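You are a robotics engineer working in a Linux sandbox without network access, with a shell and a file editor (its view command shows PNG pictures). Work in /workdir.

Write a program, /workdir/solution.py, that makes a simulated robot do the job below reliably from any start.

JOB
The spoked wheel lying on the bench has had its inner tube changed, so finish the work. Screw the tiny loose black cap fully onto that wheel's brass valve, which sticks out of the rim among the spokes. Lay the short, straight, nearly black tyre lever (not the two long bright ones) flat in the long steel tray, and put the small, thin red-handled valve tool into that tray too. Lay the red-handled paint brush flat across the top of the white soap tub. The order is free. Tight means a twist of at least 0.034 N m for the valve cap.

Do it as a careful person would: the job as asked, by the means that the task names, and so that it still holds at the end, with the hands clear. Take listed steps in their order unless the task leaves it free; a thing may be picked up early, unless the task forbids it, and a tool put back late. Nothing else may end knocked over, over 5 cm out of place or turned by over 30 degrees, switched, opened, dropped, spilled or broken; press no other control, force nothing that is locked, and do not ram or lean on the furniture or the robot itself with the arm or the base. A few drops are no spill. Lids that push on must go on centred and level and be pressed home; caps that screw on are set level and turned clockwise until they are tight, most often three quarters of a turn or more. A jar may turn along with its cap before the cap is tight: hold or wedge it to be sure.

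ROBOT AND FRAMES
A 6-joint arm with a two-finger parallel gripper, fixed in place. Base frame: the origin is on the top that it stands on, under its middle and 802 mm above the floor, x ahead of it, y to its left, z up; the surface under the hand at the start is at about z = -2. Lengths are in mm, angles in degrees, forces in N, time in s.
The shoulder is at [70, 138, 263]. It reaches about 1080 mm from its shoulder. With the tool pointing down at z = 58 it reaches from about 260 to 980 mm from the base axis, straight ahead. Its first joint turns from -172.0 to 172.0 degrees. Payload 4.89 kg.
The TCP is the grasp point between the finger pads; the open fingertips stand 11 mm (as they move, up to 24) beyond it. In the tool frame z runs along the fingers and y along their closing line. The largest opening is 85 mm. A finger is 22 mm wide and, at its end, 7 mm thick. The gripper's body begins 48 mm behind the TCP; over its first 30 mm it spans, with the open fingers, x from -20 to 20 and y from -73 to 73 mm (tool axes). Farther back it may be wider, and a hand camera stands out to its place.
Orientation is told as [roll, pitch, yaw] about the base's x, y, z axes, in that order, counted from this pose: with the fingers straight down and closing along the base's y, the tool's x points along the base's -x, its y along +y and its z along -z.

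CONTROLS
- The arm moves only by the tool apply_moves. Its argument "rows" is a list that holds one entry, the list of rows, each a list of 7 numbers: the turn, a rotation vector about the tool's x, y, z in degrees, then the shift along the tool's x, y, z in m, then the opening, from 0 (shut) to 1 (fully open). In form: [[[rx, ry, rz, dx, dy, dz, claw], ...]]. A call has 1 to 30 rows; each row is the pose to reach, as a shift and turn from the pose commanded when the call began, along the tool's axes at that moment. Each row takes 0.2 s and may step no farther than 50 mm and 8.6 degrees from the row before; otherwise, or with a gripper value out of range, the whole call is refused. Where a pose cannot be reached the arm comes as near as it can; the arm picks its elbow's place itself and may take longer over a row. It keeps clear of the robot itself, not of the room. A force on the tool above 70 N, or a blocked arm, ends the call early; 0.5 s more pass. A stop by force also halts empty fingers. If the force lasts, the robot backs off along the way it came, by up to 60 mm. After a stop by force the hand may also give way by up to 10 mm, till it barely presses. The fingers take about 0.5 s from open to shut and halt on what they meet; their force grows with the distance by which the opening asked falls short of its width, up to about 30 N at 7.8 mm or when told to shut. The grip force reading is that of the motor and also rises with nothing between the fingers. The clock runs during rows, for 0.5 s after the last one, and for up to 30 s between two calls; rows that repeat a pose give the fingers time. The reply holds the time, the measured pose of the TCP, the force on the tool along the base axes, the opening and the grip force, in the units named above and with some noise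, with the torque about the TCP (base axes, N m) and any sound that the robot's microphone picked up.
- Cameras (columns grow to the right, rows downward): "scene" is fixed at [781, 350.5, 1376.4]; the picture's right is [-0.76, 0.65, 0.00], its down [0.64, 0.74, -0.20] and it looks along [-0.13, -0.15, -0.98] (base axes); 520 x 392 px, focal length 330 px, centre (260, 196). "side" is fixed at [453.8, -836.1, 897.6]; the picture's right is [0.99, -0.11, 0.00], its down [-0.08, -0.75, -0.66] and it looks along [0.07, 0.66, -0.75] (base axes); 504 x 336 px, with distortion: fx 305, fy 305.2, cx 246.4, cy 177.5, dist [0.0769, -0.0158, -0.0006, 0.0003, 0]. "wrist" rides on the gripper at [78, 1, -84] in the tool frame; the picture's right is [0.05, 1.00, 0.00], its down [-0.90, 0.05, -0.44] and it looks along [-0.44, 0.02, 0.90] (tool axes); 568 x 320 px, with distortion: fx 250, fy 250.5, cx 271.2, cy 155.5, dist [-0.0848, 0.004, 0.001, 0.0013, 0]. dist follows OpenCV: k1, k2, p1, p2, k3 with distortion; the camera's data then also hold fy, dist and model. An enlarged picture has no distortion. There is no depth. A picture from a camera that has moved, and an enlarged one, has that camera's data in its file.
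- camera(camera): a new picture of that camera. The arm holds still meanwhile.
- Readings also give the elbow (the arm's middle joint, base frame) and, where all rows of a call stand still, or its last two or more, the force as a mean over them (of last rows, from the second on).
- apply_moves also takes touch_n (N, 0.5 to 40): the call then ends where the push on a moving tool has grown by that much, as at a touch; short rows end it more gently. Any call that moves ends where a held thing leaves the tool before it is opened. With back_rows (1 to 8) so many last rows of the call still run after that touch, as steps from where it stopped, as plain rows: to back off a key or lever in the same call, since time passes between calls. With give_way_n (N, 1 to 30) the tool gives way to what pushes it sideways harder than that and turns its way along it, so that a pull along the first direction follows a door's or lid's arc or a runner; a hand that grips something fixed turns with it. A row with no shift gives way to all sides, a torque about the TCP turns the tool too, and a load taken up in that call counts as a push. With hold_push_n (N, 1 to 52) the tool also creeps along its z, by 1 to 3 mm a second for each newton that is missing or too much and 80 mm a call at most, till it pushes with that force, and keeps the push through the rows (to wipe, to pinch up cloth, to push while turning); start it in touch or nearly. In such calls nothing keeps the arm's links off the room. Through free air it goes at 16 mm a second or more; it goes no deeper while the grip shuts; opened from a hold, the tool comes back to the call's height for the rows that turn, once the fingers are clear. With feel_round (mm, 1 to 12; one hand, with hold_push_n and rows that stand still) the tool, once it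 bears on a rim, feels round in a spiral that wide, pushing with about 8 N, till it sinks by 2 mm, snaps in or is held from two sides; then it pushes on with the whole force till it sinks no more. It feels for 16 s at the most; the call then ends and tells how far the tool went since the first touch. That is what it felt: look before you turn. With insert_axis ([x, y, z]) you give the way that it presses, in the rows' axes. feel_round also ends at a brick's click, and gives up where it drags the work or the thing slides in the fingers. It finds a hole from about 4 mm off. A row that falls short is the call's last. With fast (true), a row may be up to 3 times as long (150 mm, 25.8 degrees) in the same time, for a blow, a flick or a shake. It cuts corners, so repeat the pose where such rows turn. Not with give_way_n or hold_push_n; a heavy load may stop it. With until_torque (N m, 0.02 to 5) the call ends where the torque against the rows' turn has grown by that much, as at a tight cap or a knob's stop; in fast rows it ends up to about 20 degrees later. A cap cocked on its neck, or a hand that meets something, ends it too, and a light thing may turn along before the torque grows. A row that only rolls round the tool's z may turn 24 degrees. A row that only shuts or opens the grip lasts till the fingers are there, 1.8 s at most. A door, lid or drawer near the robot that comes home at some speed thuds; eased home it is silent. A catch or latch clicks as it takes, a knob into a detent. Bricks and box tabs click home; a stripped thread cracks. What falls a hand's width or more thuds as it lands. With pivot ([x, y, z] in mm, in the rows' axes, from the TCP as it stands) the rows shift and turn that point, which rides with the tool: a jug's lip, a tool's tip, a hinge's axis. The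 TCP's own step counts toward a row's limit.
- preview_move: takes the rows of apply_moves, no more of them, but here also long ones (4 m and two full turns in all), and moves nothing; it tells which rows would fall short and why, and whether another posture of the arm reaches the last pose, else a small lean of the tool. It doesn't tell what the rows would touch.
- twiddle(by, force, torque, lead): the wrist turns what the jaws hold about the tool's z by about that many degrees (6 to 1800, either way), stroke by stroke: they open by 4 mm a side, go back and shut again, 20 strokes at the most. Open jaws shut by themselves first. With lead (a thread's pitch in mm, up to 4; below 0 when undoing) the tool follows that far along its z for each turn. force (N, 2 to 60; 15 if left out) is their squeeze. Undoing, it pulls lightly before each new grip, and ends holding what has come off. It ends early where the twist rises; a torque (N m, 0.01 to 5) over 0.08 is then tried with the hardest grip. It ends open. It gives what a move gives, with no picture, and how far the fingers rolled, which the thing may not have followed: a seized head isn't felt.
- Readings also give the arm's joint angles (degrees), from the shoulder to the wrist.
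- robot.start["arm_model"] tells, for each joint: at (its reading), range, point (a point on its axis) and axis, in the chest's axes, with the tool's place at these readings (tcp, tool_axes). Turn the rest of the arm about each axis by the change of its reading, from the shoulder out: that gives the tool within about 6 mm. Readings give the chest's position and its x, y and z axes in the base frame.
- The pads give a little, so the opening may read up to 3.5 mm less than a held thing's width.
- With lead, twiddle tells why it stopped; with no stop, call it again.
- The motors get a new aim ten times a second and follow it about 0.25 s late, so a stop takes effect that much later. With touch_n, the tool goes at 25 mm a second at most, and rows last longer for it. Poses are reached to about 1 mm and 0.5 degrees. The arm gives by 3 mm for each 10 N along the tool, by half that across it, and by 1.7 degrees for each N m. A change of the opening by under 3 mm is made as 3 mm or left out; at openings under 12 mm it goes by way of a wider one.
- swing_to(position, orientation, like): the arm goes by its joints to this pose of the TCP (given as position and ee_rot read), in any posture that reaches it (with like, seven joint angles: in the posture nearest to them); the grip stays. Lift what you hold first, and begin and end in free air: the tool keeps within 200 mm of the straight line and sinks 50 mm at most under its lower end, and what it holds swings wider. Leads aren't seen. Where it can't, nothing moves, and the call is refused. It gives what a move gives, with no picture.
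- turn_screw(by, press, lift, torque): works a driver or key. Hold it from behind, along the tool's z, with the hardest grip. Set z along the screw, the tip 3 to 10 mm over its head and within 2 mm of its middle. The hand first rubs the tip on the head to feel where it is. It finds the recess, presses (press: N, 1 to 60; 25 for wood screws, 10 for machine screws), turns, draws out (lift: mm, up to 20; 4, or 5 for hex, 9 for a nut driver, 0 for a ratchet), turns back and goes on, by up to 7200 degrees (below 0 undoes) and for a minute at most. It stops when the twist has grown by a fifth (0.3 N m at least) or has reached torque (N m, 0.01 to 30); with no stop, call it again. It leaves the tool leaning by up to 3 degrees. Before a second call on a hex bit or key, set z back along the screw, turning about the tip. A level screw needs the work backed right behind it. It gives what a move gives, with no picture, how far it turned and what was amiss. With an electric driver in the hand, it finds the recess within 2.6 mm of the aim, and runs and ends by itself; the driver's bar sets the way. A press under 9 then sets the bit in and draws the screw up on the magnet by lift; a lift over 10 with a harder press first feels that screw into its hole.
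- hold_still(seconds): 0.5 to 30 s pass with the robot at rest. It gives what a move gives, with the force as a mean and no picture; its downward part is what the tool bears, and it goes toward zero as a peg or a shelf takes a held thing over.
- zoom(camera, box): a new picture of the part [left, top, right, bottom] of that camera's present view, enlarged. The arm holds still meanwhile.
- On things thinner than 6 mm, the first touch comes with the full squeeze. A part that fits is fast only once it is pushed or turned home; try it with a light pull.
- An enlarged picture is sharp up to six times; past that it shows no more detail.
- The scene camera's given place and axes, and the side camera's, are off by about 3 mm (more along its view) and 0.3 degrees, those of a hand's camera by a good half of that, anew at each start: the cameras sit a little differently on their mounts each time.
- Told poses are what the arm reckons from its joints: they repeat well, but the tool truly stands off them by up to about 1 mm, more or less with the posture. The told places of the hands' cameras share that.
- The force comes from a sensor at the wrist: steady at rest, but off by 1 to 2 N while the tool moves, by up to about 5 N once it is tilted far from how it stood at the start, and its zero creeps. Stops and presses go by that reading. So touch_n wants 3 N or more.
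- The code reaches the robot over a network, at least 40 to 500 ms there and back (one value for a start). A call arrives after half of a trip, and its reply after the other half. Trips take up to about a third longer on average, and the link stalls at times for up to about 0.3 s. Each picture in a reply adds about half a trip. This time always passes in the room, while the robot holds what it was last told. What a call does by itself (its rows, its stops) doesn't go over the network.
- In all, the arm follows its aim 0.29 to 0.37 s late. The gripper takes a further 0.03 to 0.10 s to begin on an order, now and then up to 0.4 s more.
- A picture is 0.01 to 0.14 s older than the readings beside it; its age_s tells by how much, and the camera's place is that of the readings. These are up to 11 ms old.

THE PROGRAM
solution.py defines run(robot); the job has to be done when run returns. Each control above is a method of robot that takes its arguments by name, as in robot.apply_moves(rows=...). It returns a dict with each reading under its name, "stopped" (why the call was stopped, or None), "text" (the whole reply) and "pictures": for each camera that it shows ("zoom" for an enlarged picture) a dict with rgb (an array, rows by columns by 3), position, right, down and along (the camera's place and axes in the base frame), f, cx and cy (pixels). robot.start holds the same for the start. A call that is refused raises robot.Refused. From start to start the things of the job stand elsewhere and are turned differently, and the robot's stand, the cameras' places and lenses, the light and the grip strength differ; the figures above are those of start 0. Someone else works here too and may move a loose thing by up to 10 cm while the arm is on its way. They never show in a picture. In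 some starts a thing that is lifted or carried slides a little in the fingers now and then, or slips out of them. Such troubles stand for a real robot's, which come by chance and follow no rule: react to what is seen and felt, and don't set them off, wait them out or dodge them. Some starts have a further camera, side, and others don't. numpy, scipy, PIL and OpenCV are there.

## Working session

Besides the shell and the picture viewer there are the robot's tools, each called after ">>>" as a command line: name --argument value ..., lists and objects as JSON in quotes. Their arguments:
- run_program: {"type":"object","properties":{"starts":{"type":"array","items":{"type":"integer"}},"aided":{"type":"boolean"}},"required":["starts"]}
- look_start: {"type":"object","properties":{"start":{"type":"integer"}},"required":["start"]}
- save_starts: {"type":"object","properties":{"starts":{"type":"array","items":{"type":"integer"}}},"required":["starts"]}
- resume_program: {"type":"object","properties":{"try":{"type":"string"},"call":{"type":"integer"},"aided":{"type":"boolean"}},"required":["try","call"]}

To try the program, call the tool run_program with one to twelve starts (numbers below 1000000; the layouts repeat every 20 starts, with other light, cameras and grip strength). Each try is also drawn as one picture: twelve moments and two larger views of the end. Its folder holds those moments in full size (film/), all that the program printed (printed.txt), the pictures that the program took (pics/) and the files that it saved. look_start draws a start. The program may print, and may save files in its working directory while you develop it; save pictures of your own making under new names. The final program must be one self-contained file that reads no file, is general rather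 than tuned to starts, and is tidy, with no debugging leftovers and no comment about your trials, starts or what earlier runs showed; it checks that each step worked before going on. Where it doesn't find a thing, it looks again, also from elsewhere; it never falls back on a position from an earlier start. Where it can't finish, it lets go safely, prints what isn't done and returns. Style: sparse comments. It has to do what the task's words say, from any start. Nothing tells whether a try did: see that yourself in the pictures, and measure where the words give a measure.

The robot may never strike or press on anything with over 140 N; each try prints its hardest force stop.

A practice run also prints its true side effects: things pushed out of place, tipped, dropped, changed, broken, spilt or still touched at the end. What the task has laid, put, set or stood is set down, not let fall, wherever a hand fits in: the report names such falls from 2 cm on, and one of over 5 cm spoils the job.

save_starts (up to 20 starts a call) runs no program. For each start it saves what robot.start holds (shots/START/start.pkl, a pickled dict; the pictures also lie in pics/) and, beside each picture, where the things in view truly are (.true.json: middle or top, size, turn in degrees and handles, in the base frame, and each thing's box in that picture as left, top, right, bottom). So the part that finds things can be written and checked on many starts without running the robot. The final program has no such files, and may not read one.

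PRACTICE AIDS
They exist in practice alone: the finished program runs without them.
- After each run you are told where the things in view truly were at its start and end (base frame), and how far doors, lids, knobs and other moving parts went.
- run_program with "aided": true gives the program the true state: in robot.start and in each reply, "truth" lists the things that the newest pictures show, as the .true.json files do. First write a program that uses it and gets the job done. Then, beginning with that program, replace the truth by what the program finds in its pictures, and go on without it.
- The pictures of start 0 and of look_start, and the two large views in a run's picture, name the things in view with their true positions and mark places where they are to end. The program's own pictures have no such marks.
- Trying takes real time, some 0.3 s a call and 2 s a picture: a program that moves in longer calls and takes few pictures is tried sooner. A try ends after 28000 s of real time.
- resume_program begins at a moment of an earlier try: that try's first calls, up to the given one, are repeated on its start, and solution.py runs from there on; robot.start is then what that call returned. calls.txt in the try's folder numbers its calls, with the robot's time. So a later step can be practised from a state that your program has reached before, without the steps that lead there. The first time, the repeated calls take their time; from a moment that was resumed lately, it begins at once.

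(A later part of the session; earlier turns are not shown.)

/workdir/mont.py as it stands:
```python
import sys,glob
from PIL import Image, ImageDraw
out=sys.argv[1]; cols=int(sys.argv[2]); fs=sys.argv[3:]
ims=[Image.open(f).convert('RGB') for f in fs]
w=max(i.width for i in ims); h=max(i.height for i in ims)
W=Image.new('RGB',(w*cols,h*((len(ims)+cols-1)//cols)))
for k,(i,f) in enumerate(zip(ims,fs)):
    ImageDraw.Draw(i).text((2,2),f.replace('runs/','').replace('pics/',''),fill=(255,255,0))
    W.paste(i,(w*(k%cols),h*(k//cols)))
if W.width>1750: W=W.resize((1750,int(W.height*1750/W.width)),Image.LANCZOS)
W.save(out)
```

View /workdir/pics/a.png

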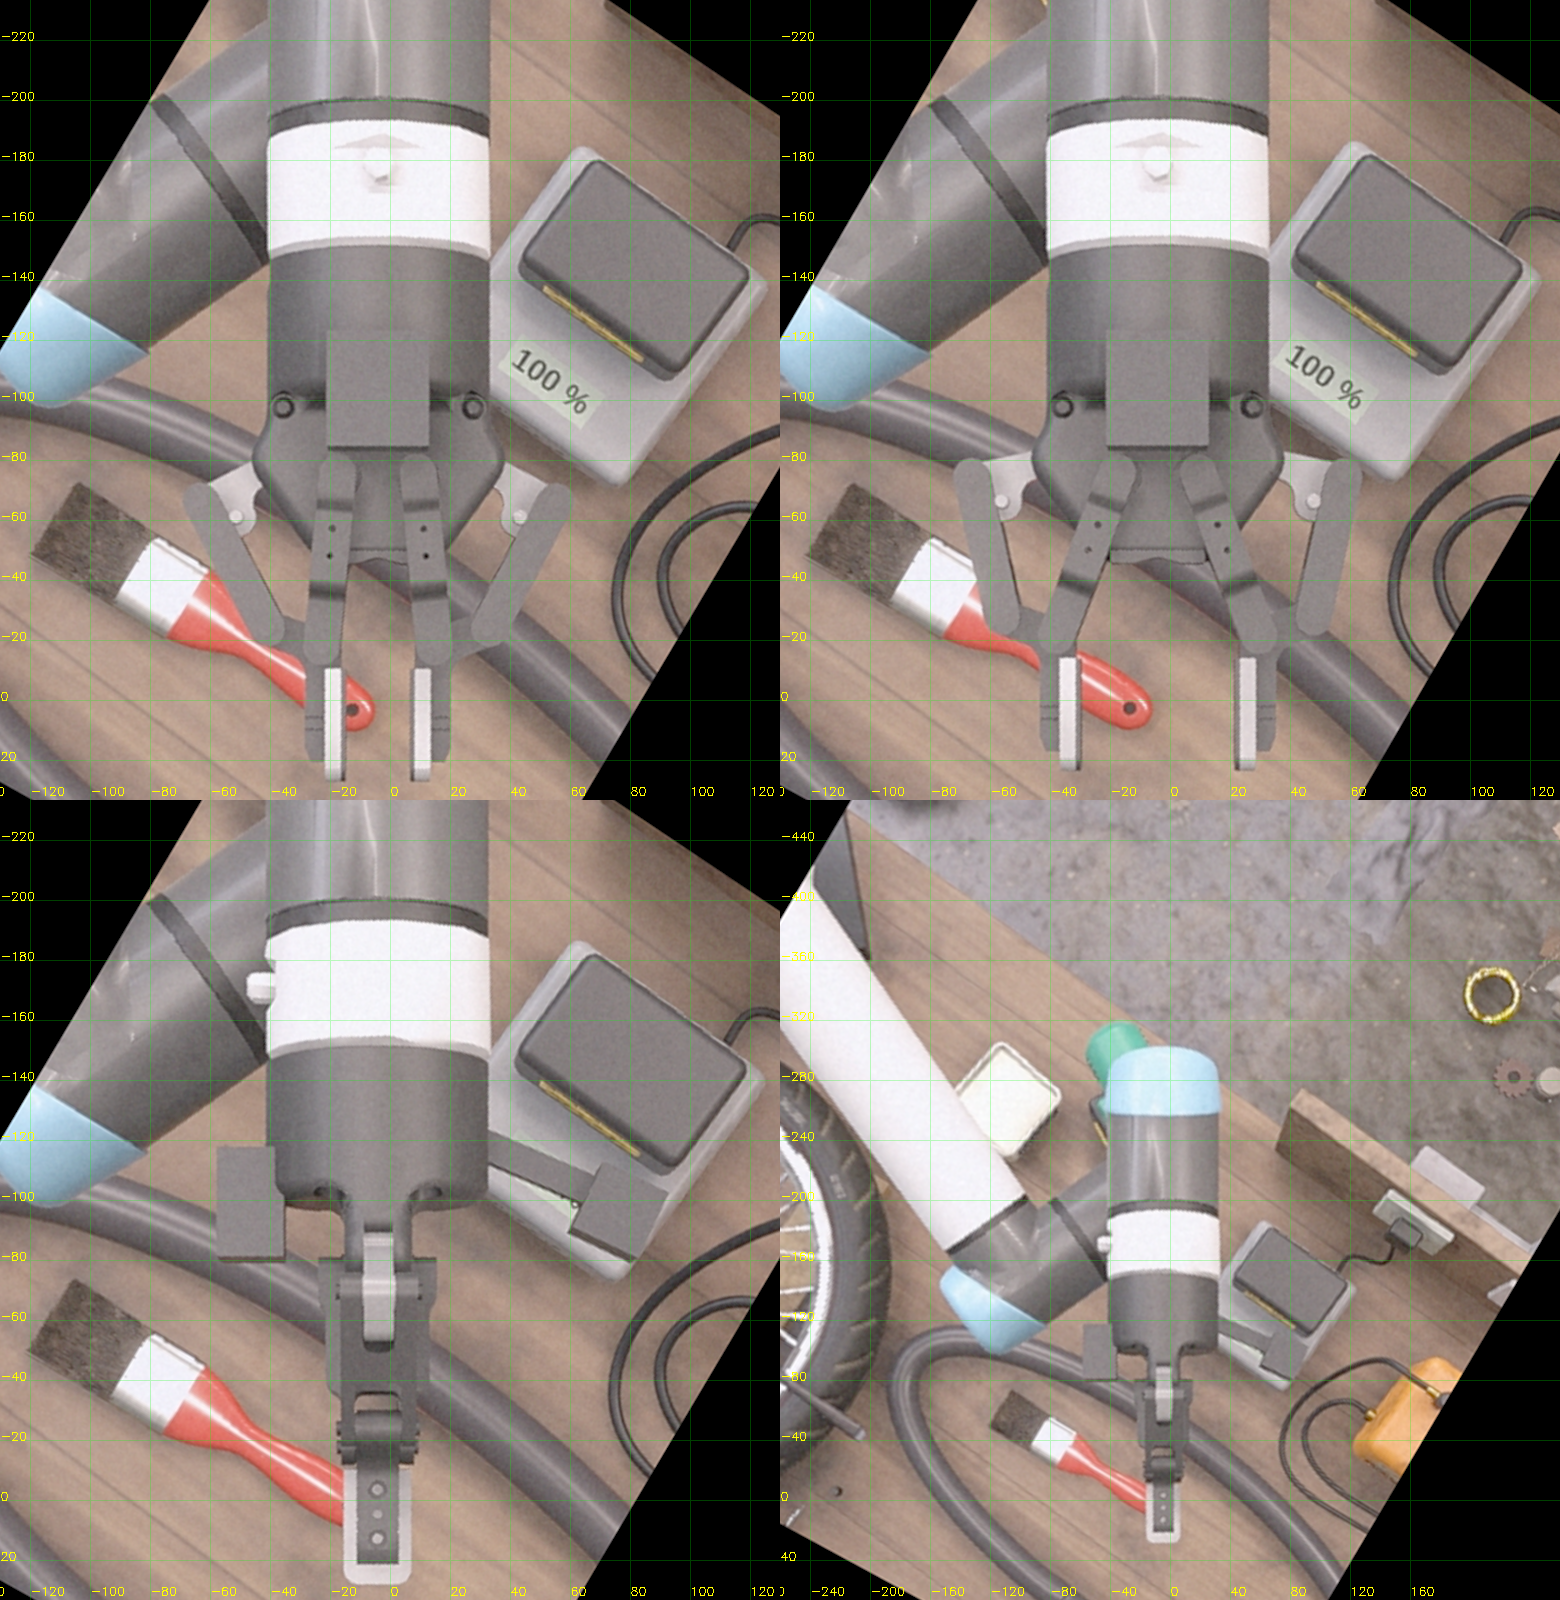

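```bash
cd /workdir; cat > lib.py <<'E'
import numpy as np, cv2, pickle
from scipy.spatial.transform import Rotation as Rot
np.set_printoptions(precision=2, suppress=True)
R0 = np.diag([-1.0, 1.0, -1.0])
def rot(roll=0, pitch=0, yaw=0):
    return Rot.from_euler('xyz', [roll, pitch, yaw], degrees=True).as_matrix() @ R0
LOG=open('log.txt','w') if __name__!='lib' else None
def log(*a): print(*a, file=LOG, flush=True)
class Arm:
    def __init__(s, robot):
        s.r = robot; s.take(robot.start); s.claw = min(1.0, robot.start['opening']/85)
        s.cp, s.cR = s.p.copy(), s.R.copy()
        s.log=[]; s.T={}; s.upd(robot.start)
    def upd(s, rep):
        for t in rep.get('truth') or []: s.T[t['name']]=t
    def take(s, rep):
        s.last = rep
        if 'position' in rep:
            s.p = np.array(rep['position'], float); s.R = rot(*rep['ee_rot'])
        return rep
    def rows(s, p, R, claw, step=40, turn=8):
        d = s.cR.T @ (np.array(p, float) - s.cp); w = Rot.from_matrix(s.cR.T @ R).as_rotvec(degrees=True)
        n = int(max(1, np.ceil(np.linalg.norm(d)/step), np.ceil(np.linalg.norm(w)/turn)))
        return [[*(w*k/n), *(d*k/n/1000), claw] for k in range(1, n+1)]
    def go(s, p, R=None, claw=None, step=40, hold=0, **kw):
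        R = s.cR if R is None else R
        if claw is not None: s.claw = claw
        while True:
            rows = s.rows(p, R, s.claw, step); rows += [rows[-1]]*hold
            rep = s.take(s.r.apply_moves(rows=[[list(map(float, r)) for r in rows[:30]]], **kw))
            l = np.array(rows[:30][-1]); d = s.cR @ l[3:6]*1000
            if rep['stopped']:
                f = np.clip((s.p-s.cp)@d/max(d@d,1e-9),0,1); l=l*f; d=d*f
            s.cp = s.cp + d; s.cR = s.cR @ Rot.from_rotvec(l[:3], degrees=True).as_matrix()
            if len(rows) <= 30 or rep['stopped']: break
        log('go', np.round(p,1), '->', rep['position'], rep['ee_rot'], (rep['stopped'] or '')[:70], rep['wrist_force'], rep['wrist_torque'], rep['opening'], rep['grasp_force'])
        return rep
    def fine(s, p, R, n=3):
        s.go(p,R)
        for k in range(n):
            e = np.array(p)-s.p; dR = R@s.R.T
            if np.linalg.norm(e)<0.2: break
            s.go(s.cp+e, dR@s.cR)
    def pic(s, cam, box=None, tag=''):
        rep = s.r.camera(camera=cam) if box is None else s.r.zoom(camera=cam, box=[int(b) for b in box])
        c = rep['pictures'][cam if box is None else 'zoom']
        s.upd(rep)
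        s.log.append((tag, c, dict(s.T), s.p.copy(), s.R.copy(), s.last['opening']))
        pickle.dump(s.log, open('log.pkl','wb'))
        s.lastpic = rep
        return c
def project(c, P):
    d = np.array(P, float) - c['position']
    x, y, z = d @ c['right'], d @ c['down'], d @ c['along']
    x, y = x/z, y/z
    if 'dist' in c:
        k1,k2,p1,p2,k3 = c['dist']; r2 = x*x+y*y; g = 1+k1*r2+k2*r2*r2+k3*r2**3
        x, y = x*g+2*p1*x*y+p2*(r2+2*x*x), y*g+p1*(r2+2*y*y)+2*p2*x*y
    return np.stack([c['cx']+c['f']*x, c['cy']+c.get('fy', c['f'])*y], -1)
E
cat lib.py > solution.py; cat >> solution.py <<'E'
def run(robot):
    a = Arm(robot); T=a.T
    def zoomat(P, half, tag):
        base=a.pic('wrist', None, 'full')
        q = project(base, P)
        z = a.pic('wrist', [q[0]-half, q[1]-half*.56, q[0]+half, q[1]+half*.56], tag)
    v = np.array([578,-301,110.])
    for yaw in (-110,-20,70):
        a.go(v+[0,0,50], rot(0,0,yaw), 0.5); zoomat(v, 48, 'valve')
    log(a.lastpic['text'], list(a.lastpic))
    cp = np.array([734,-30,-2.]); R = rot(0,0,-130)
    a.go(v+[0,0,80]); a.go(cp+[0,0,190], rot(0,0,-30), 0.35);  a.go(cp+[0,0,190], R)
    a.go(cp+[0,0,55], R); zoomat(cp+[0,0,8], 48, 'cap')
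    a.fine(cp+[0,0,28], R); zoomat(cp+[0,0,8], 60, 'cap')
    a.go(a.cp, claw=0); zoomat(cp+[0,0,8], 48, 'held')
    a.go(cp+[0,0,190], R); zoomat(a.p+[0,0,-20], 48, 'held'); log(T['valve cap'])
    R = rot(0,0,-41)
    a.go(v+[0,0,80], R); a.fine(v+[0,0,40], R); zoomat(a.p+[0,0,-28], 48, 'held'); log(T['valve cap'])
    a.fine(v+[0,0,32], R)
    a.go(a.cp+[0,0,-14], step=1, touch_n=3); zoomat(a.p+[0,0,-28], 48, 'on'); log(T['valve cap'])
    for k in range(2):
        r = a.take(robot.twiddle(by=1080, force=15, torque=0.05, lead=0.8)); log(r['text'])
        zoomat(a.p+[0,0,-24], 48, 'on'); log(T['valve cap'])
E
```

```text
(no output)
```

>>> run_program --starts '[0]' --aided true

```text
start 0: the program ran to its end; ended at 136 s after 47 calls; force stops 0; side effects: the hand isn't clear of valve cap; picture: runs/005_start0/film.png
truly, at the start (base frame, mm): worn tyre lever middle [595.0, -49.0, 111.0], turned 44.0 degrees; steel tray top [1118.0, 190.0, 2.0], turned 40.0 degrees; rear wheel middle [449.0, -188.0, 71.0], turned 44.0 degrees; red valve tool middle [773.0, -107.0, 4.0], turned 130.0 degrees; long steel tray middle [1118.0, 190.0, 23.0], turned 40.0 degrees; soap brush middle [743.0, 258.0, 6.0], turned -132.0 degrees; tyre soap tub middle [319.0, 247.0, 15.0], turned 129.0 degrees; second length of the rear tyre bead middle [500.0, 39.0, 94.0], turned to -0.0 degrees (shut 0.0, open 85.0); third length of the rear tyre bead middle [409.0, 41.0, 94.0], turned to -0.0 degrees (shut 0.0, open 85.0); first length of the rear tyre bead middle [583.0, 3.0, 94.0], turned to -0.0 degrees (shut 0.0, open 85.0); fourth length of the rear tyre bead middle [324.0, 9.0, 94.0], turned to -0.0 degrees (shut 0.0, open 85.0); sprocket nut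 middle [450.0, -149.0, 123.0], turned 44.0 degrees; sixteenth length of the rear tyre bead middle [645.0, -63.0, 94.0], turned to -0.0 degrees (shut 0.0, open 85.0); impact socket middle [488.0, 429.0, 200.0], turned to -0.0 degrees (shut 0.0, open 360.0); impact wrench direction switch middle [389.0, 391.0, 165.0], slid to 0.0 (shut 0.0, open 8.0); cordless impact wrench middle [393.0, 396.0, 142.0], turned 19.0 degrees
truly, at the end (base frame, mm): worn tyre lever middle [595.0, -49.0, 111.0], turned 44.0 degrees; steel tray top [1118.0, 190.0, 2.0], turned 40.0 degrees; rear wheel middle [449.0, -188.0, 71.0], turned 44.0 degrees; red valve tool middle [773.0, -107.0, 4.0], turned 130.0 degrees; long steel tray middle [1118.0, 190.0, 23.0], turned 40.0 degrees; soap brush middle [743.0, 258.0, 6.0], turned -132.0 degrees; tyre soap tub middle [319.0, 247.0, 15.0], turned 129.0 degrees; valve cap middle [578.0, -301.0, 110.0], turned -13.0 degrees; thirteenth length of the rear tyre bead middle [639.0, -321.0, 94.0], turned to -0.0 degrees (shut 0.0, open 85.0); twelfth length of the rear tyre bead middle [574.0, -384.0, 94.0], turned to -0.0 degrees (shut 0.0, open 85.0); fourteenth length of the rear tyre bead middle [676.0, -238.0, 94.0], turned to -0.0 degrees (shut 0.0, open 85.0); sprocket nut middle [488.0, -188.0, 123.0], turned 44.0 degrees; sprocket nut middle [448.0, -227.0, 123.0], turned 44.0 degrees; eleventh length of the rear tyre bead middle [489.0, -417.0, 94.0], turned to -0.0 degrees (shut 0.0, open 85.0); rear sprocket middle [449.0, -188.0, 116.0], turned 44.0 degrees; fifteenth length of the rear tyre bead middle [678.0, -147.0, 94.0], turned to -0.0 degrees (shut 0.0, open 85.0)
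truly, parts that move: second length of the rear tyre bead turns from 0 (shut) to 85 (open) degrees: -0 at the start, -0 to -0 on the way, -0 at the end; third length of the rear tyre bead turns from 0 (shut) to 85 (open) degrees: -0 at the start, -0 to -0 on the way, -0 at the end; first length of the rear tyre bead turns from 0 (shut) to 85 (open) degrees: -0 at the start, -0 to -0 on the way, -0 at the end; fourth length of the rear tyre bead turns from 0 (shut) to 85 (open) degrees: -0 at the start, -0 to -0 on the way, -0 at the end; sixteenth length of the rear tyre bead turns from 0 (shut) to 85 (open) degrees: -0 at the start, -0 to -0 on the way, -0 at the end; impact socket turns from 0 (shut) to 360 (open) degrees: -0 at the start, -0 to -0 on the way, -0 at the end; impact wrench direction switch slides from 0 (shut) to 8 (open) mm: 0 at the start, 0 to 0 on the way, 0 at the end; thirteenth length of the rear tyre bead turns from 0 (shut) to 85 (open) degrees: -0 at the start, -0 to -0 on the way, -0 at the end
```

```bash
cd /workdir; grep -v "^chest\|^elbow" runs/005_start0/log.txt | cut -c1-400; python3 mont.py pics/a.png 3 runs/005_start0/pics/*zoom.png
```

```text
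go [ 578. -301.  160.] -> [578.2, -300.4, 159.8] [0.1, 0.1, -109.8]  [-0.2, 0.1, 0.1] [-0.03, -0.03, 0.02] 43.2 0.1
go [ 578. -301.  160.] -> [578.5, -300.6, 160.2] [0.1, -0.1, -19.8]  [-0.2, 0.1, 0.3] [0.02, -0.04, 0.0] 43.2 0.0
go [ 578. -301.  160.] -> [578.5, -300.8, 159.8] [0.2, -0.2, 69.8]  [0.0, -0.2, -0.2] [0.02, -0.01, 0.02] 43.2 0.0
5.89 times; it has an f, cx and cy of its own ['stopped', 'text', '5.89 times; it has an f, cx and cy of its own', 'truth', 'pictures']
go [ 578. -301.  190.] -> [578.0, -300.6, 190.4] [0.1, -0.2, 69.7]  [-0.1, -0.1, -0.5] [0.02, -0.01, 0.01] 43.2 0.2
go [734. -30. 188.] -> [733.9, -29.8, 187.9] [-0.2, 0.2, -29.9]  [0.1, 0.0, 0.2] [0.02, -0.02, 0.02] 30.1 0.2
go [734. -30. 188.] -> [734.1, -30.0, 187.9] [0.1, 0.0, -129.9]  [0.0, -0.2, 0.1] [0.03, -0.02, 0.02] 30.1 0.1
go [734. -30.  53.] -> [734.2, -30.1, 52.8] [0.1, 0.0, -129.8]  [-0.3, 0.1, 0.0] [0.01, -0.05, 0.01] 30.1 0.1
go [734. -30.  26.] -> [734.2, -30.0, 26.5] [0.0, 0.0, -129.8]  [0.1, 0.0, 0.1] [-0.01, -0.01, 0.02] 30.1 0.1
go [733.8 -30.   25.5] -> [733.9, -29.7, 25.3] [0.1, 0.0, -130.3]  [-0.2, 0.2, -0.2] [-0.01, -0.03, 0.03] 30.1 0.1
go [733.9 -30.3  26.2] -> [734.0, -29.9, 26.4] [0.1, 0.0, -129.8]  [0.0, 0.5, -0.2] [-0.08, 0.0, 0.02] 30.1 0.1
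go [733.9 -30.4  25.8] -> [734.0, -29.9, 26.5] [0.1, 0.0, -129.8]  [-0.1, 0.4, 0.1] [-0.06, -0.01, 0.03] 30.1 0.0
go [733.9 -30.4  25.8] -> [734.0, -29.9, 26.0] [-0.3, 0.0, -130.2]  [0.3, -0.1, 0.1] [0.01, 0.06, 0.02] 11.5 29.9
go [734. -30. 188.] -> [734.4, -29.9, 188.2] [-0.3, 0.0, -130.2]  [-0.2, -0.1, -0.3] [0.01, -0.04, 0.02] 11.5 29.8
{'name': 'valve cap', 'centre': [735.0, -30.0, 167.0], 'size': [13.0, 12.0, 15.0], 'yaw': 43.0, 'tilt': 0, 'foot_top_z': [160.0, 175.0]}
go [ 578. -301.  190.] -> [578.1, -301.0, 190.1] [0.1, 0.0, -41.2]  [0.0, 0.2, -0.5] [0.0, -0.01, 0.01] 12.2 29.7
go [ 578. -301.  150.] -> [578.3, -301.3, 150.1] [0.1, 0.0, -41.2]  [-0.2, -0.1, 0.0] [0.01, -0.05, 0.02] 12.2 29.7
go [ 577.7 -300.7  149.9] -> [578.2, -301.1, 149.8] [0.1, 0.0, -40.7]  [-0.2, 0.0, 0.0] [0.0, -0.04, 0.01] 12.2 29.6
go [ 577.5 -300.6  150.1] -> [577.5, -300.7, 150.0] [-0.3, 0.0, -41.1]  [-0.3, -0.2, 0.3] [0.04, -0.05, 0.0] 12.2 29.9
go [ 578.  -300.9  150.1] -> [578.4, -301.1, 149.8] [0.3, 0.0, -41.1]  [-0.2, 0.1, -0.2] [0.01, -0.03, 0.03] 12.2 29.4
{'name': 'valve cap', 'centre': [579.0, -302.0, 131.0], 'size': [13.0, 12.0, 15.0], 'yaw': 137.0, 'tilt': 0, 'foot_top_z': [123.0, 138.0]}
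go [ 578. -301.  142.] -> [578.2, -301.2, 141.8] [0.3, 0.1, -41.1]  [0.0, 0.0, -0.1] [0.02, -0.01, 0.01] 12.2 30.0
go [ 577.8 -300.8  142.2] -> [578.2, -300.9, 142.7] [-0.3, 0.0, -41.1]  [-0.1, -0.2, 0.1] [0.04, -0.02, 0.03] 12.2 30.1
go [ 577.6 -300.9  141.5] -> [578.5, -301.1, 141.5] [-0.2, 0.0, -41.1]  [-0.1, 0.3, 0.0] [-0.04, -0.02, 0.01] 12.2 30.2
go [ 577.1 -300.8  142. ] -> [577.2, -301.5, 142.4] [0.3, 0.0, -40.6]  [0.0, -0.1, -0.1] [0.03, -0.01, 0.03] 12.2 29.6
go [ 577.1 -300.8  128. ] -> [577.5, -301.3, 135.8] [0.3, 0.0, -40.6] stopped in row 10: the force on the tool changed by as much as was ask [0.2, -0.1, 0.3] [0.0, 0.0, 0.01] 12.2 29.8
{'name': 'valve cap', 'centre': [578.0, -302.0, 117.0], 'size': [13.0, 12.0, 15.0], 'yaw': 138.0, 'tilt': 0, 'foot_top_z': [109.0, 124.0]}
t: 120.7
position: [578.2, -300.7, 132.6]
ee_rot: [0.4, -0.3, -132.4]
wrist_force: [-0.2, 0.1, -0.3]
mean force: [0.05, 0.33, -0.4]
wrist_torque: [-0.02, -0.02, 0.01]
opening: 18.2
grasp_force: 0.2
joint angles: [-42.9, 27.3, 0.0, 105.5, 133.2, 90.3, 89.4]
fingers rolled: 813.0
strokes: 7
stopped: the twist at the wrist rose to the torque asked for
{'name': 'valve cap', 'centre': [578.0, -301.0, 110.0], 'size': [13.0, 12.0, 15.0], 'yaw': -12.0, 'tilt': 0, 'foot_top_z': [103.0, 118.0]}
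t: 134.2
position: [578.3, -300.6, 132.5]
ee_rot: [0.4, -0.4, -135.7]
wrist_force: [0.0, -0.3, -0.1]
mean force: [-0.07, 0.11, 0.02]
wrist_torque: [0.03, 0.0, 0.02]
opening: 18.2
grasp_force: 0.0
joint angles: [-42.9, 27.4, 0.0, 105.5, 133.3, 90.4, 92.8]
fingers rolled: 1.0
strokes: 2
stopped: the twist at the wrist rose to the torque asked for
{'name': 'valve cap', 'centre': [578.0, -301.0, 110.0], 'size': [13.0, 12.0, 15.0], 'yaw': -13.0, 'tilt': 0, 'foot_top_z': [103.0, 118.0]}
```

View /workdir/pics/a.png

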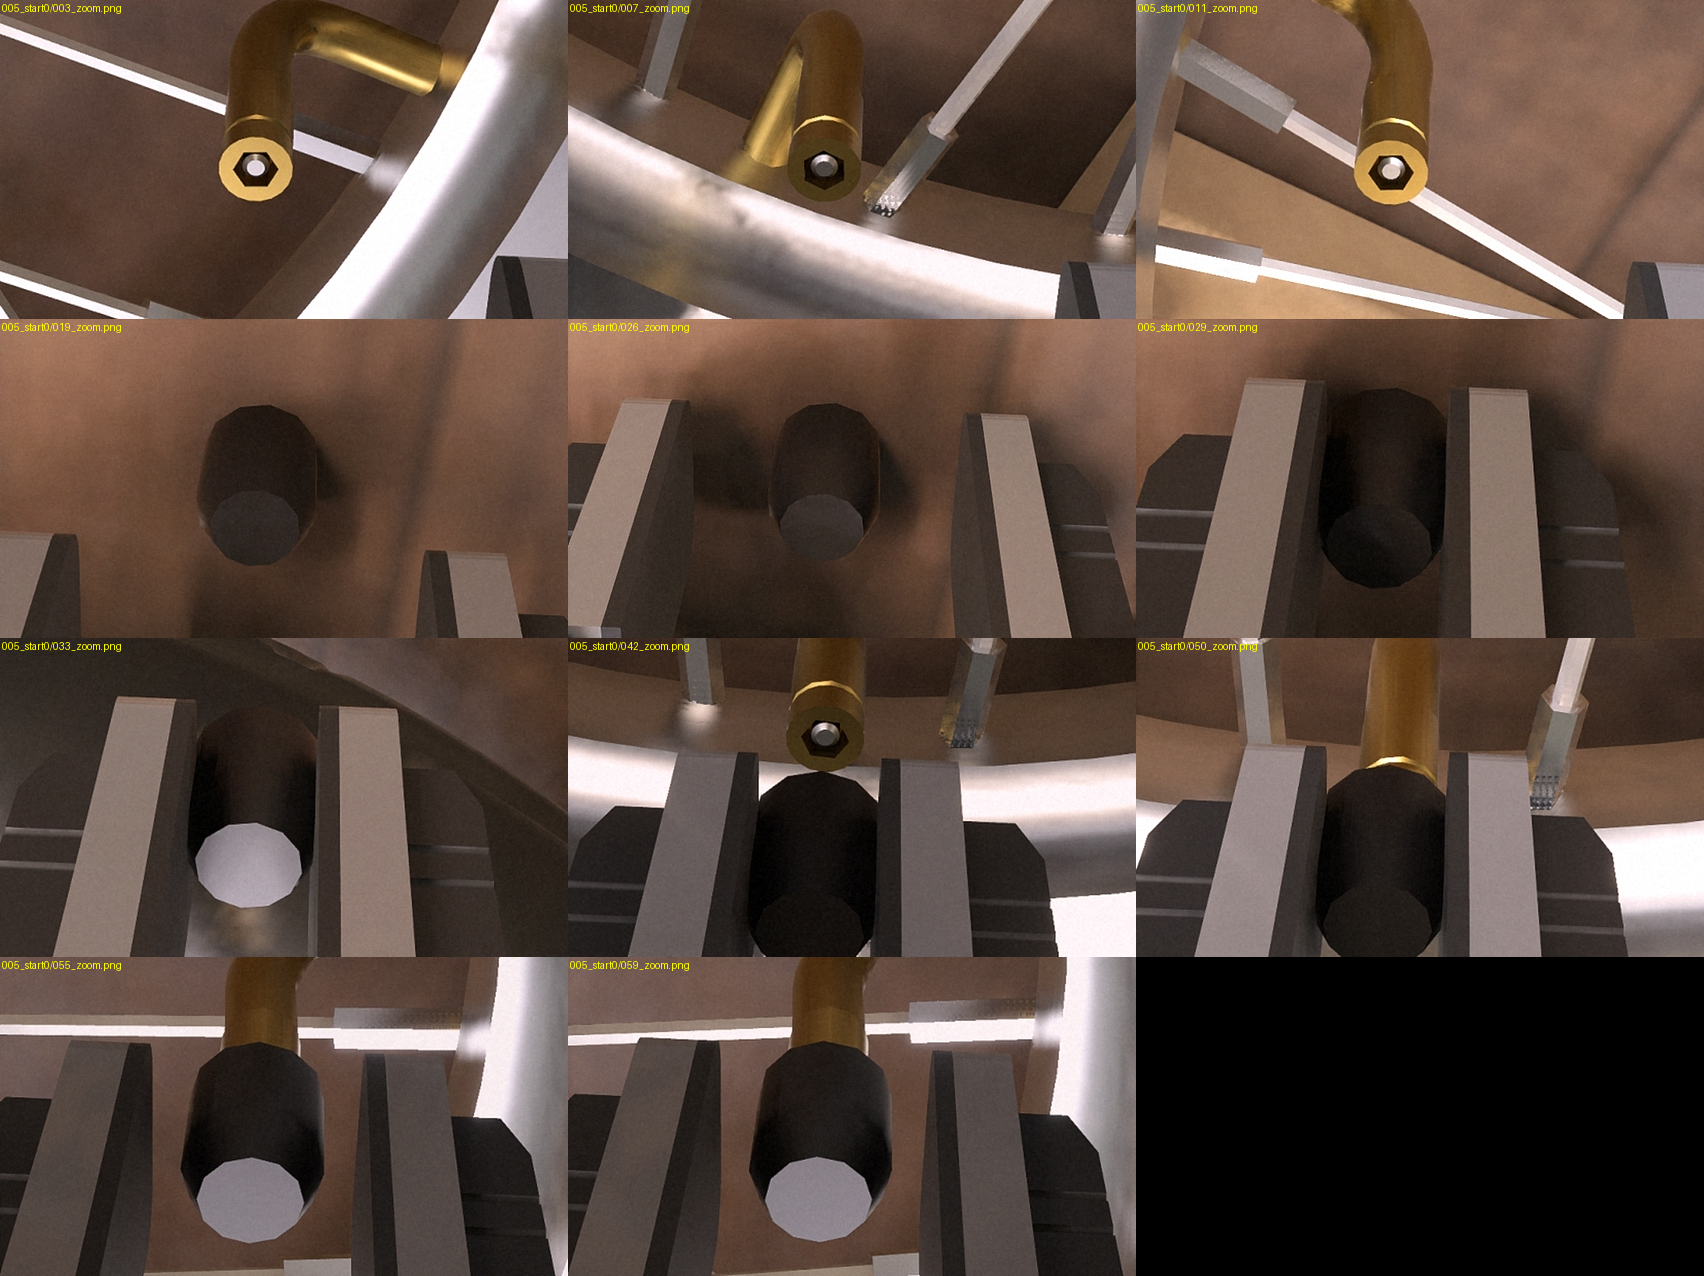

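```bash
cd /workdir; tail -14 runs/005_start0/calls.txt; cat lib.py > solution.py; cat >> solution.py <<'E'
def run(robot):
    a = Arm(robot); T=a.T; a.claw=0
    a.pic('wrist')
    def st(r):
        a.upd(r); t=T['valve cap']; log('   cap', t['centre'], t['yaw'], t['tilt'], t['foot_top_z'], {k:v for k,v in r.items() if k not in ('text','truth','pictures','chest position','chest axes','elbow','joint angles','wrist_force','grasp_force')})
    st(a.go(a.cp, hold=4, hold_push_n=4))
    for k in range(10):
        r = a.take(robot.twiddle(by=110, force=15, torque=0.04, lead=1.0)); st(r)
        if 'rose' in (r['stopped'] or ''): break
    for tq in (0.05,0.06,0.08):
        r = a.take(robot.twiddle(by=110, force=20, torque=tq, lead=1.0)); st(r)
    a.cp, a.cR = a.p.copy(), a.R.copy()
    def tq(): return np.mean([robot.hold_still(seconds=0.5)['wrist_torque'] for k in range(5)],0)*1000
    log(tq())
    a.go(a.cp, claw=0); log(tq())
    for k in range(8):
        r=a.go(a.cp, a.cR@Rot.from_euler('z',3,degrees=True).as_matrix()); a.upd(r); log(tq(), T['valve cap']['yaw'], r.get('sound'), [k for k in r if 'sound' in k or 'hear' in k])
E
```

```text
34 50.9 s zoom
35 52.4 s apply_moves
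36 53.7 s apply_moves
37 55.2 s apply_moves
38 56.6 s apply_moves
39 59.7 s apply_moves
40 60.2 s camera
41 60.8 s zoom
42 120.7 s twiddle
43 121.1 s camera
44 121.8 s zoom
45 134.2 s twiddle
46 134.6 s camera
47 135.4 s zoom
```

>>> resume_program --try "005_start0" --call 39 --aided true

```text
start 0: the program ran to its end; ended at 334 s after 72 calls; force stops 0; side effects: valve cap is still touched; picture: runs/006_start0/film.png
truly, at the start (base frame, mm): worn tyre lever middle [595.0, -49.0, 111.0], turned 44.0 degrees; steel tray top [1118.0, 190.0, 2.0], turned 40.0 degrees; rear wheel middle [449.0, -188.0, 71.0], turned 44.0 degrees; red valve tool middle [773.0, -107.0, 4.0], turned 130.0 degrees; long steel tray middle [1118.0, 190.0, 23.0], turned 40.0 degrees; soap brush middle [743.0, 258.0, 6.0], turned -132.0 degrees; tyre soap tub middle [319.0, 247.0, 15.0], turned 129.0 degrees; second length of the rear tyre bead middle [500.0, 39.0, 94.0], turned to -0.0 degrees (shut 0.0, open 85.0); third length of the rear tyre bead middle [409.0, 41.0, 94.0], turned to -0.0 degrees (shut 0.0, open 85.0); first length of the rear tyre bead middle [583.0, 3.0, 94.0], turned to -0.0 degrees (shut 0.0, open 85.0); fourth length of the rear tyre bead middle [324.0, 9.0, 94.0], turned to -0.0 degrees (shut 0.0, open 85.0); sprocket nut middle [450.0, -149.0, 123.0], turned 44.0 degrees; sixteenth length of the rear tyre bead middle [645.0, -63.0, 94.0], turned to -0.0 degrees (shut 0.0, open 85.0); impact socket middle [488.0, 429.0, 200.0], turned to -0.0 degrees (shut 0.0, open 360.0); impact wrench direction switch middle [389.0, 391.0, 165.0], slid to 0.0 (shut 0.0, open 8.0); cordless impact wrench middle [393.0, 396.0, 142.0], turned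 19.0 degrees
truly, at the end (base frame, mm): worn tyre lever middle [595.0, -48.0, 110.0], turned 44.0 degrees; steel tray top [1118.0, 190.0, 2.0], turned 40.0 degrees; rear wheel middle [449.0, -188.0, 71.0], turned 44.0 degrees; red valve tool middle [773.0, -107.0, 4.0], turned 130.0 degrees; long steel tray middle [1118.0, 190.0, 23.0], turned 40.0 degrees; soap brush middle [743.0, 258.0, 6.0], turned -132.0 degrees; tyre soap tub middle [319.0, 247.0, 15.0], turned 129.0 degrees; valve cap middle [578.0, -301.0, 110.0], turned 29.0 degrees; thirteenth length of the rear tyre bead middle [639.0, -321.0, 94.0], turned to -0.0 degrees (shut 0.0, open 85.0); twelfth length of the rear tyre bead middle [573.0, -384.0, 94.0], turned to -0.0 degrees (shut 0.0, open 85.0); fourteenth length of the rear tyre bead middle [676.0, -238.0, 94.0], turned to -0.0 degrees (shut 0.0, open 85.0); sprocket nut middle [488.0, -188.0, 123.0], turned 44.0 degrees; sprocket nut middle [448.0, -227.0, 123.0], turned 44.0 degrees; eleventh length of the rear tyre bead middle [489.0, -417.0, 94.0], turned to -0.0 degrees (shut 0.0, open 85.0); rear sprocket middle [449.0, -188.0, 116.0], turned 44.0 degrees; fifteenth length of the rear tyre bead middle [678.0, -148.0, 94.0], turned to -0.0 degrees (shut 0.0, open 85.0)
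truly, parts that move: second length of the rear tyre bead turns from 0 (shut) to 85 (open) degrees: -0 at the start, -0 to -0 on the way, -0 at the end; third length of the rear tyre bead turns from 0 (shut) to 85 (open) degrees: -0 at the start, -0 to -0 on the way, -0 at the end; first length of the rear tyre bead turns from 0 (shut) to 85 (open) degrees: -0 at the start, -0 to -0 on the way, -0 at the end; fourth length of the rear tyre bead turns from 0 (shut) to 85 (open) degrees: -0 at the start, -0 to -0 on the way, -0 at the end; sixteenth length of the rear tyre bead turns from 0 (shut) to 85 (open) degrees: -0 at the start, -0 to -0 on the way, -0 at the end; impact socket turns from 0 (shut) to 360 (open) degrees: -0 at the start, -0 to -0 on the way, -0 at the end; impact wrench direction switch slides from 0 (shut) to 8 (open) mm: 0 at the start, 0 to 0 on the way, 0 at the end; thirteenth length of the rear tyre bead turns from 0 (shut) to 85 (open) degrees: -0 at the start, -0 to -0 on the way, -0 at the end
```

```bash
cd /workdir; cut -c1-420 runs/006_start0/log.txt
```

```text
go [ 577.5 -301.2  135.8] -> [577.7, -301.3, 135.8] [0.3, 0.0, -40.6]  [-0.4, 0.1, 2.3] [0.04, -0.01, 0.02] 12.2 29.7
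   cap [578.0, -302.0, 117.0] 138.0 0 [109.0, 124.0] {'stopped': None, 't': 62.5, 'position': [577.7, -301.3, 135.8], 'ee_rot': [0.3, 0.0, -40.6], 'mean force': [-0.71, 0.4, 3.48], 'wrist_torque': [0.04, -0.01, 0.02], 'opening': 12.2, "joints allow a turn about the tool's z of": [170.0, -170.0]}
   cap [578.0, -301.0, 112.0] 27.0 0 [105.0, 120.0] {'stopped': None, 't': 70.5, 'position': [577.8, -300.5, 133.2], 'ee_rot': [0.1, 0.2, -150.8], 'mean force': [-0.03, -0.18, -0.39], 'wrist_torque': [0.03, 0.02, 0.01], 'opening': 18.9, 'fingers rolled': 110.0, 'strokes': 2}
   cap [578.0, -301.0, 112.0] -81.0 0 [104.0, 119.0] {'stopped': None, 't': 92.1, 'position': [578.0, -300.7, 132.9], 'ee_rot': [0.0, 0.4, -140.5], 'mean force': [-0.02, 0.23, -0.16], 'wrist_torque': [-0.02, 0.02, -0.01], 'opening': 18.2, 'fingers rolled': 110.0, 'strokes': 3}
   cap [578.0, -301.0, 112.0] 170.0 0 [104.0, 119.0] {'stopped': None, 't': 107.1, 'position': [577.9, -301.0, 132.6], 'ee_rot': [0.1, 0.5, 169.8], 'mean force': [-0.14, 0.19, -0.37], 'wrist_torque': [-0.05, -0.05, 0.02], 'opening': 18.9, 'fingers rolled': 110.0, 'strokes': 2}
   cap [578.0, -301.0, 111.0] 61.0 0 [104.0, 119.0] {'stopped': None, 't': 128.3, 'position': [577.8, -301.0, 132.4], 'ee_rot': [-0.1, 0.3, 179.9], 'mean force': [-0.15, -0.13, -0.18], 'wrist_torque': [0.04, -0.04, 0.03], 'opening': 18.2, 'fingers rolled': 110.0, 'strokes': 2}
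   cap [578.0, -301.0, 111.0] -50.0 0 [104.0, 119.0] {'stopped': None, 't': 148.6, 'position': [577.7, -300.8, 131.8], 'ee_rot': [0.4, 0.3, -170.1], 'mean force': [-0.28, 0.15, -0.19], 'wrist_torque': [-0.03, -0.03, 0.01], 'opening': 18.2, 'fingers rolled': 110.0, 'strokes': 2}
   cap [578.0, -301.0, 111.0] -159.0 0 [103.0, 118.0] {'stopped': None, 't': 169.1, 'position': [578.0, -300.7, 131.4], 'ee_rot': [0.3, -0.1, -159.9], 'mean force': [-0.1, 0.35, -0.26], 'wrist_torque': [-0.07, -0.05, 0.02], 'opening': 18.9, 'fingers rolled': 110.0, 'strokes': 2}
   cap [578.0, -301.0, 111.0] 91.0 0 [103.0, 118.0] {'stopped': None, 't': 189.7, 'position': [578.0, -300.9, 130.9], 'ee_rot': [0.4, -0.5, -150.2], 'mean force': [0.07, 0.07, -0.5], 'wrist_torque': [-0.01, -0.02, 0.02], 'opening': 18.2, 'fingers rolled': 110.0, 'strokes': 3}
   cap [578.0, -301.0, 110.0] 28.0 0 [103.0, 118.0] {'stopped': 'the twist at the wrist rose to the torque asked for', 't': 212.0, 'position': [578.0, -300.8, 130.5], 'ee_rot': [0.0, -0.8, -102.8], 'mean force': [-0.04, 0.05, -0.43], 'wrist_torque': [0.0, -0.02, 0.01], 'opening': 17.9, 'fingers rolled': 61.0, 'strokes': 3}
   cap [578.0, -301.0, 110.0] 28.0 0 [103.0, 118.0] {'stopped': 'the twist at the wrist rose to the torque asked for', 't': 223.8, 'position': [578.1, -300.6, 130.5], 'ee_rot': [0.0, -0.8, -106.8], 'mean force': [0.09, 0.08, -0.39], 'wrist_torque': [-0.03, -0.03, 0.04], 'opening': 19.2, 'fingers rolled': 1.0, 'strokes': 2}
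   cap [578.0, -301.0, 110.0] 28.0 0 [103.0, 118.0] {'stopped': 'the twist at the wrist rose to the torque asked for', 't': 235.6, 'position': [578.2, -300.5, 130.4], 'ee_rot': [0.0, -0.8, -110.3], 'mean force': [0.08, 0.2, -0.47], 'wrist_torque': [-0.04, 0.01, 0.02], 'opening': 19.2, 'fingers rolled': 1.0, 'strokes': 2}
   cap [578.0, -301.0, 110.0] 28.0 0 [103.0, 118.0] {'stopped': 'the twist at the wrist rose to the torque asked for', 't': 247.8, 'position': [578.1, -300.1, 130.1], 'ee_rot': [0.0, -0.8, -114.9], 'mean force': [0.25, -0.27, 0.14], 'wrist_torque': [-0.01, 0.03, 0.03], 'opening': 19.5, 'fingers rolled': 1.0, 'strokes': 2}
[48. 34. 24.]
go [ 578.1 -300.1  130.1] -> [578.1, -300.1, 130.1] [0.0, -0.8, -114.8]  [0.2, -0.3, 0.1] [0.03, 0.0, 0.06] 12.8 30.0
[24. 18. 68.]
go [ 578.1 -300.1  130.1] -> [578.1, -300.1, 130.1] [0.0, -0.8, -117.7]  [-0.2, -0.9, 0.0] [0.06, -0.04, 0.15] 12.8 30.5
[ 22. -22.  56.] 27.0 None []
go [ 578.1 -300.1  130.1] -> [578.1, -300.1, 130.1] [0.0, -0.8, -120.6]  [0.1, -0.4, 0.1] [0.01, 0.01, 0.21] 12.8 30.0
[ 20.  16. 186.] 26.0 None []
go [ 578.1 -300.1  130.1] -> [578.2, -300.1, 130.1] [0.0, -0.8, -123.4]  [0.4, 0.0, -0.3] [-0.01, 0.03, 0.29] 12.8 29.5
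[ -2.  22. 262.] 25.0 None []
go [ 578.1 -300.1  130.1] -> [578.2, -300.1, 130.1] [0.0, -0.8, -126.3]  [0.3, -0.3, -0.1] [0.05, 0.04, 0.24] 12.8 29.7
[ 16.  50. 210.] 25.0 None []
go [ 578.1 -300.1  130.1] -> [578.3, -300.1, 130.1] [0.0, -0.8, -129.3]  [0.9, 0.4, 0.0] [-0.04, 0.09, 0.22] 12.8 29.8
[-30.  80. 208.] 26.0 None []
go [ 578.1 -300.1  130.1] -> [578.3, -300.1, 130.1] [0.0, -0.8, -132.4]  [0.8, 0.2, -0.2] [-0.01, 0.07, 0.19] 12.8 29.2
[-16.  72. 170.] 26.0 None []
go [ 578.1 -300.1  130.1] -> [578.4, -300.1, 130.1] [0.0, -0.8, -135.4]  [0.6, 0.2, -0.2] [-0.04, 0.03, 0.17] 12.5 29.7
[-50.  48. 142.] 26.0 None []
go [ 578.1 -300.1  130.1] -> [578.4, -300.1, 130.1] [0.4, -0.8, -138.7]  [0.9, -0.2, 0.0] [-0.01, 0.1, 0.16] 12.5 29.9
[ 22.  80. -24.] 26.0 None []
```

```bash
cd /workdir; cat > ortho.py <<'E'
import pickle, numpy as np, cv2
from lib import *
def orth(c,ctr,yaw,z,hu,hv,s,st=20):
    u=np.array([np.cos(np.radians(yaw)),np.sin(np.radians(yaw)),0]); v=np.array([-u[1],u[0],0])
    a,b=np.meshgrid(np.arange(-hu*s,hu*s)/s, -np.arange(-hv*s,hv*s)/s)
    P=np.array([ctr[0],ctr[1],z])+a[...,None]*u+b[...,None]*v
    q=project(c,P).astype(np.float32)
    im=cv2.remap(c['rgb'],q[...,0],q[...,1],cv2.INTER_CUBIC)
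    im=(255*(im/255.)**.8).astype(np.uint8)
    ov=im.copy()
    for k in range(-480,480,st):
        cv2.line(ov,(0,int((hv-k)*s)),(9999,int((hv-k)*s)),(0,255,0),1); cv2.line(ov,(int((hu+k)*s),0),(int((hu+k)*s),9999),(0,255,0),1)
    im=cv2.addWeighted(im,.8,ov,.2,0)
    for k in range(-480,480,st):
        cv2.putText(im,str(k),(0,int((hv-k)*s)),0,.4,(255,255,0)); cv2.putText(im,str(k),(int((hu+k)*s),im.shape[0]-4),0,.4,(255,255,0))
    return im
E
python3 - <<'E'
from ortho import *
L=pickle.load(open('runs/003_start0/log.pkl','rb'))
ims=[orth(L[6][1],(1118,190),40,9,240,75,3), orth(L[7][1],(1118,190),40,9,240,75,3), orth(L[1][1],(595,-49),44,112,144,25,5,10), orth(L[10][1],(743,258),-132,7,144,35,5,10), orth(L[3][1],(773,-107),130,4,72,15,10,10)]
cv2.imwrite('pics/a.png',np.vstack(ims)[...,::-1])
L=[l for l in pickle.load(open('runs/005_start0/log.pkl','rb')) if l[0]=='valve']
A=np.zeros((3,3));b=np.zeros(3);rs=[]
for l,q in zip(L,[(256,169),(824-568,168),(1391-1136,172)]):
    c=l[1]; d=c['along']+c['right']*(q[0]-c['cx'])/c['f']+c['down']*(q[1]-c['cy'])/c['f']; d/=np.linalg.norm(d)
    M=np.eye(3)-np.outer(d,d);A+=M;b+=M@c['position'];rs.append((M,c['position']))
P=np.linalg.solve(A,b);print(P,[M@(P-p) for M,p in rs])
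E
```

```text
[ 577.56 -302.17  112.2 ] [array([ 2.46, -1.92,  0.52]), array([0.77, 1.68, 0.06]), array([-3.23,  0.24, -0.58])]
```

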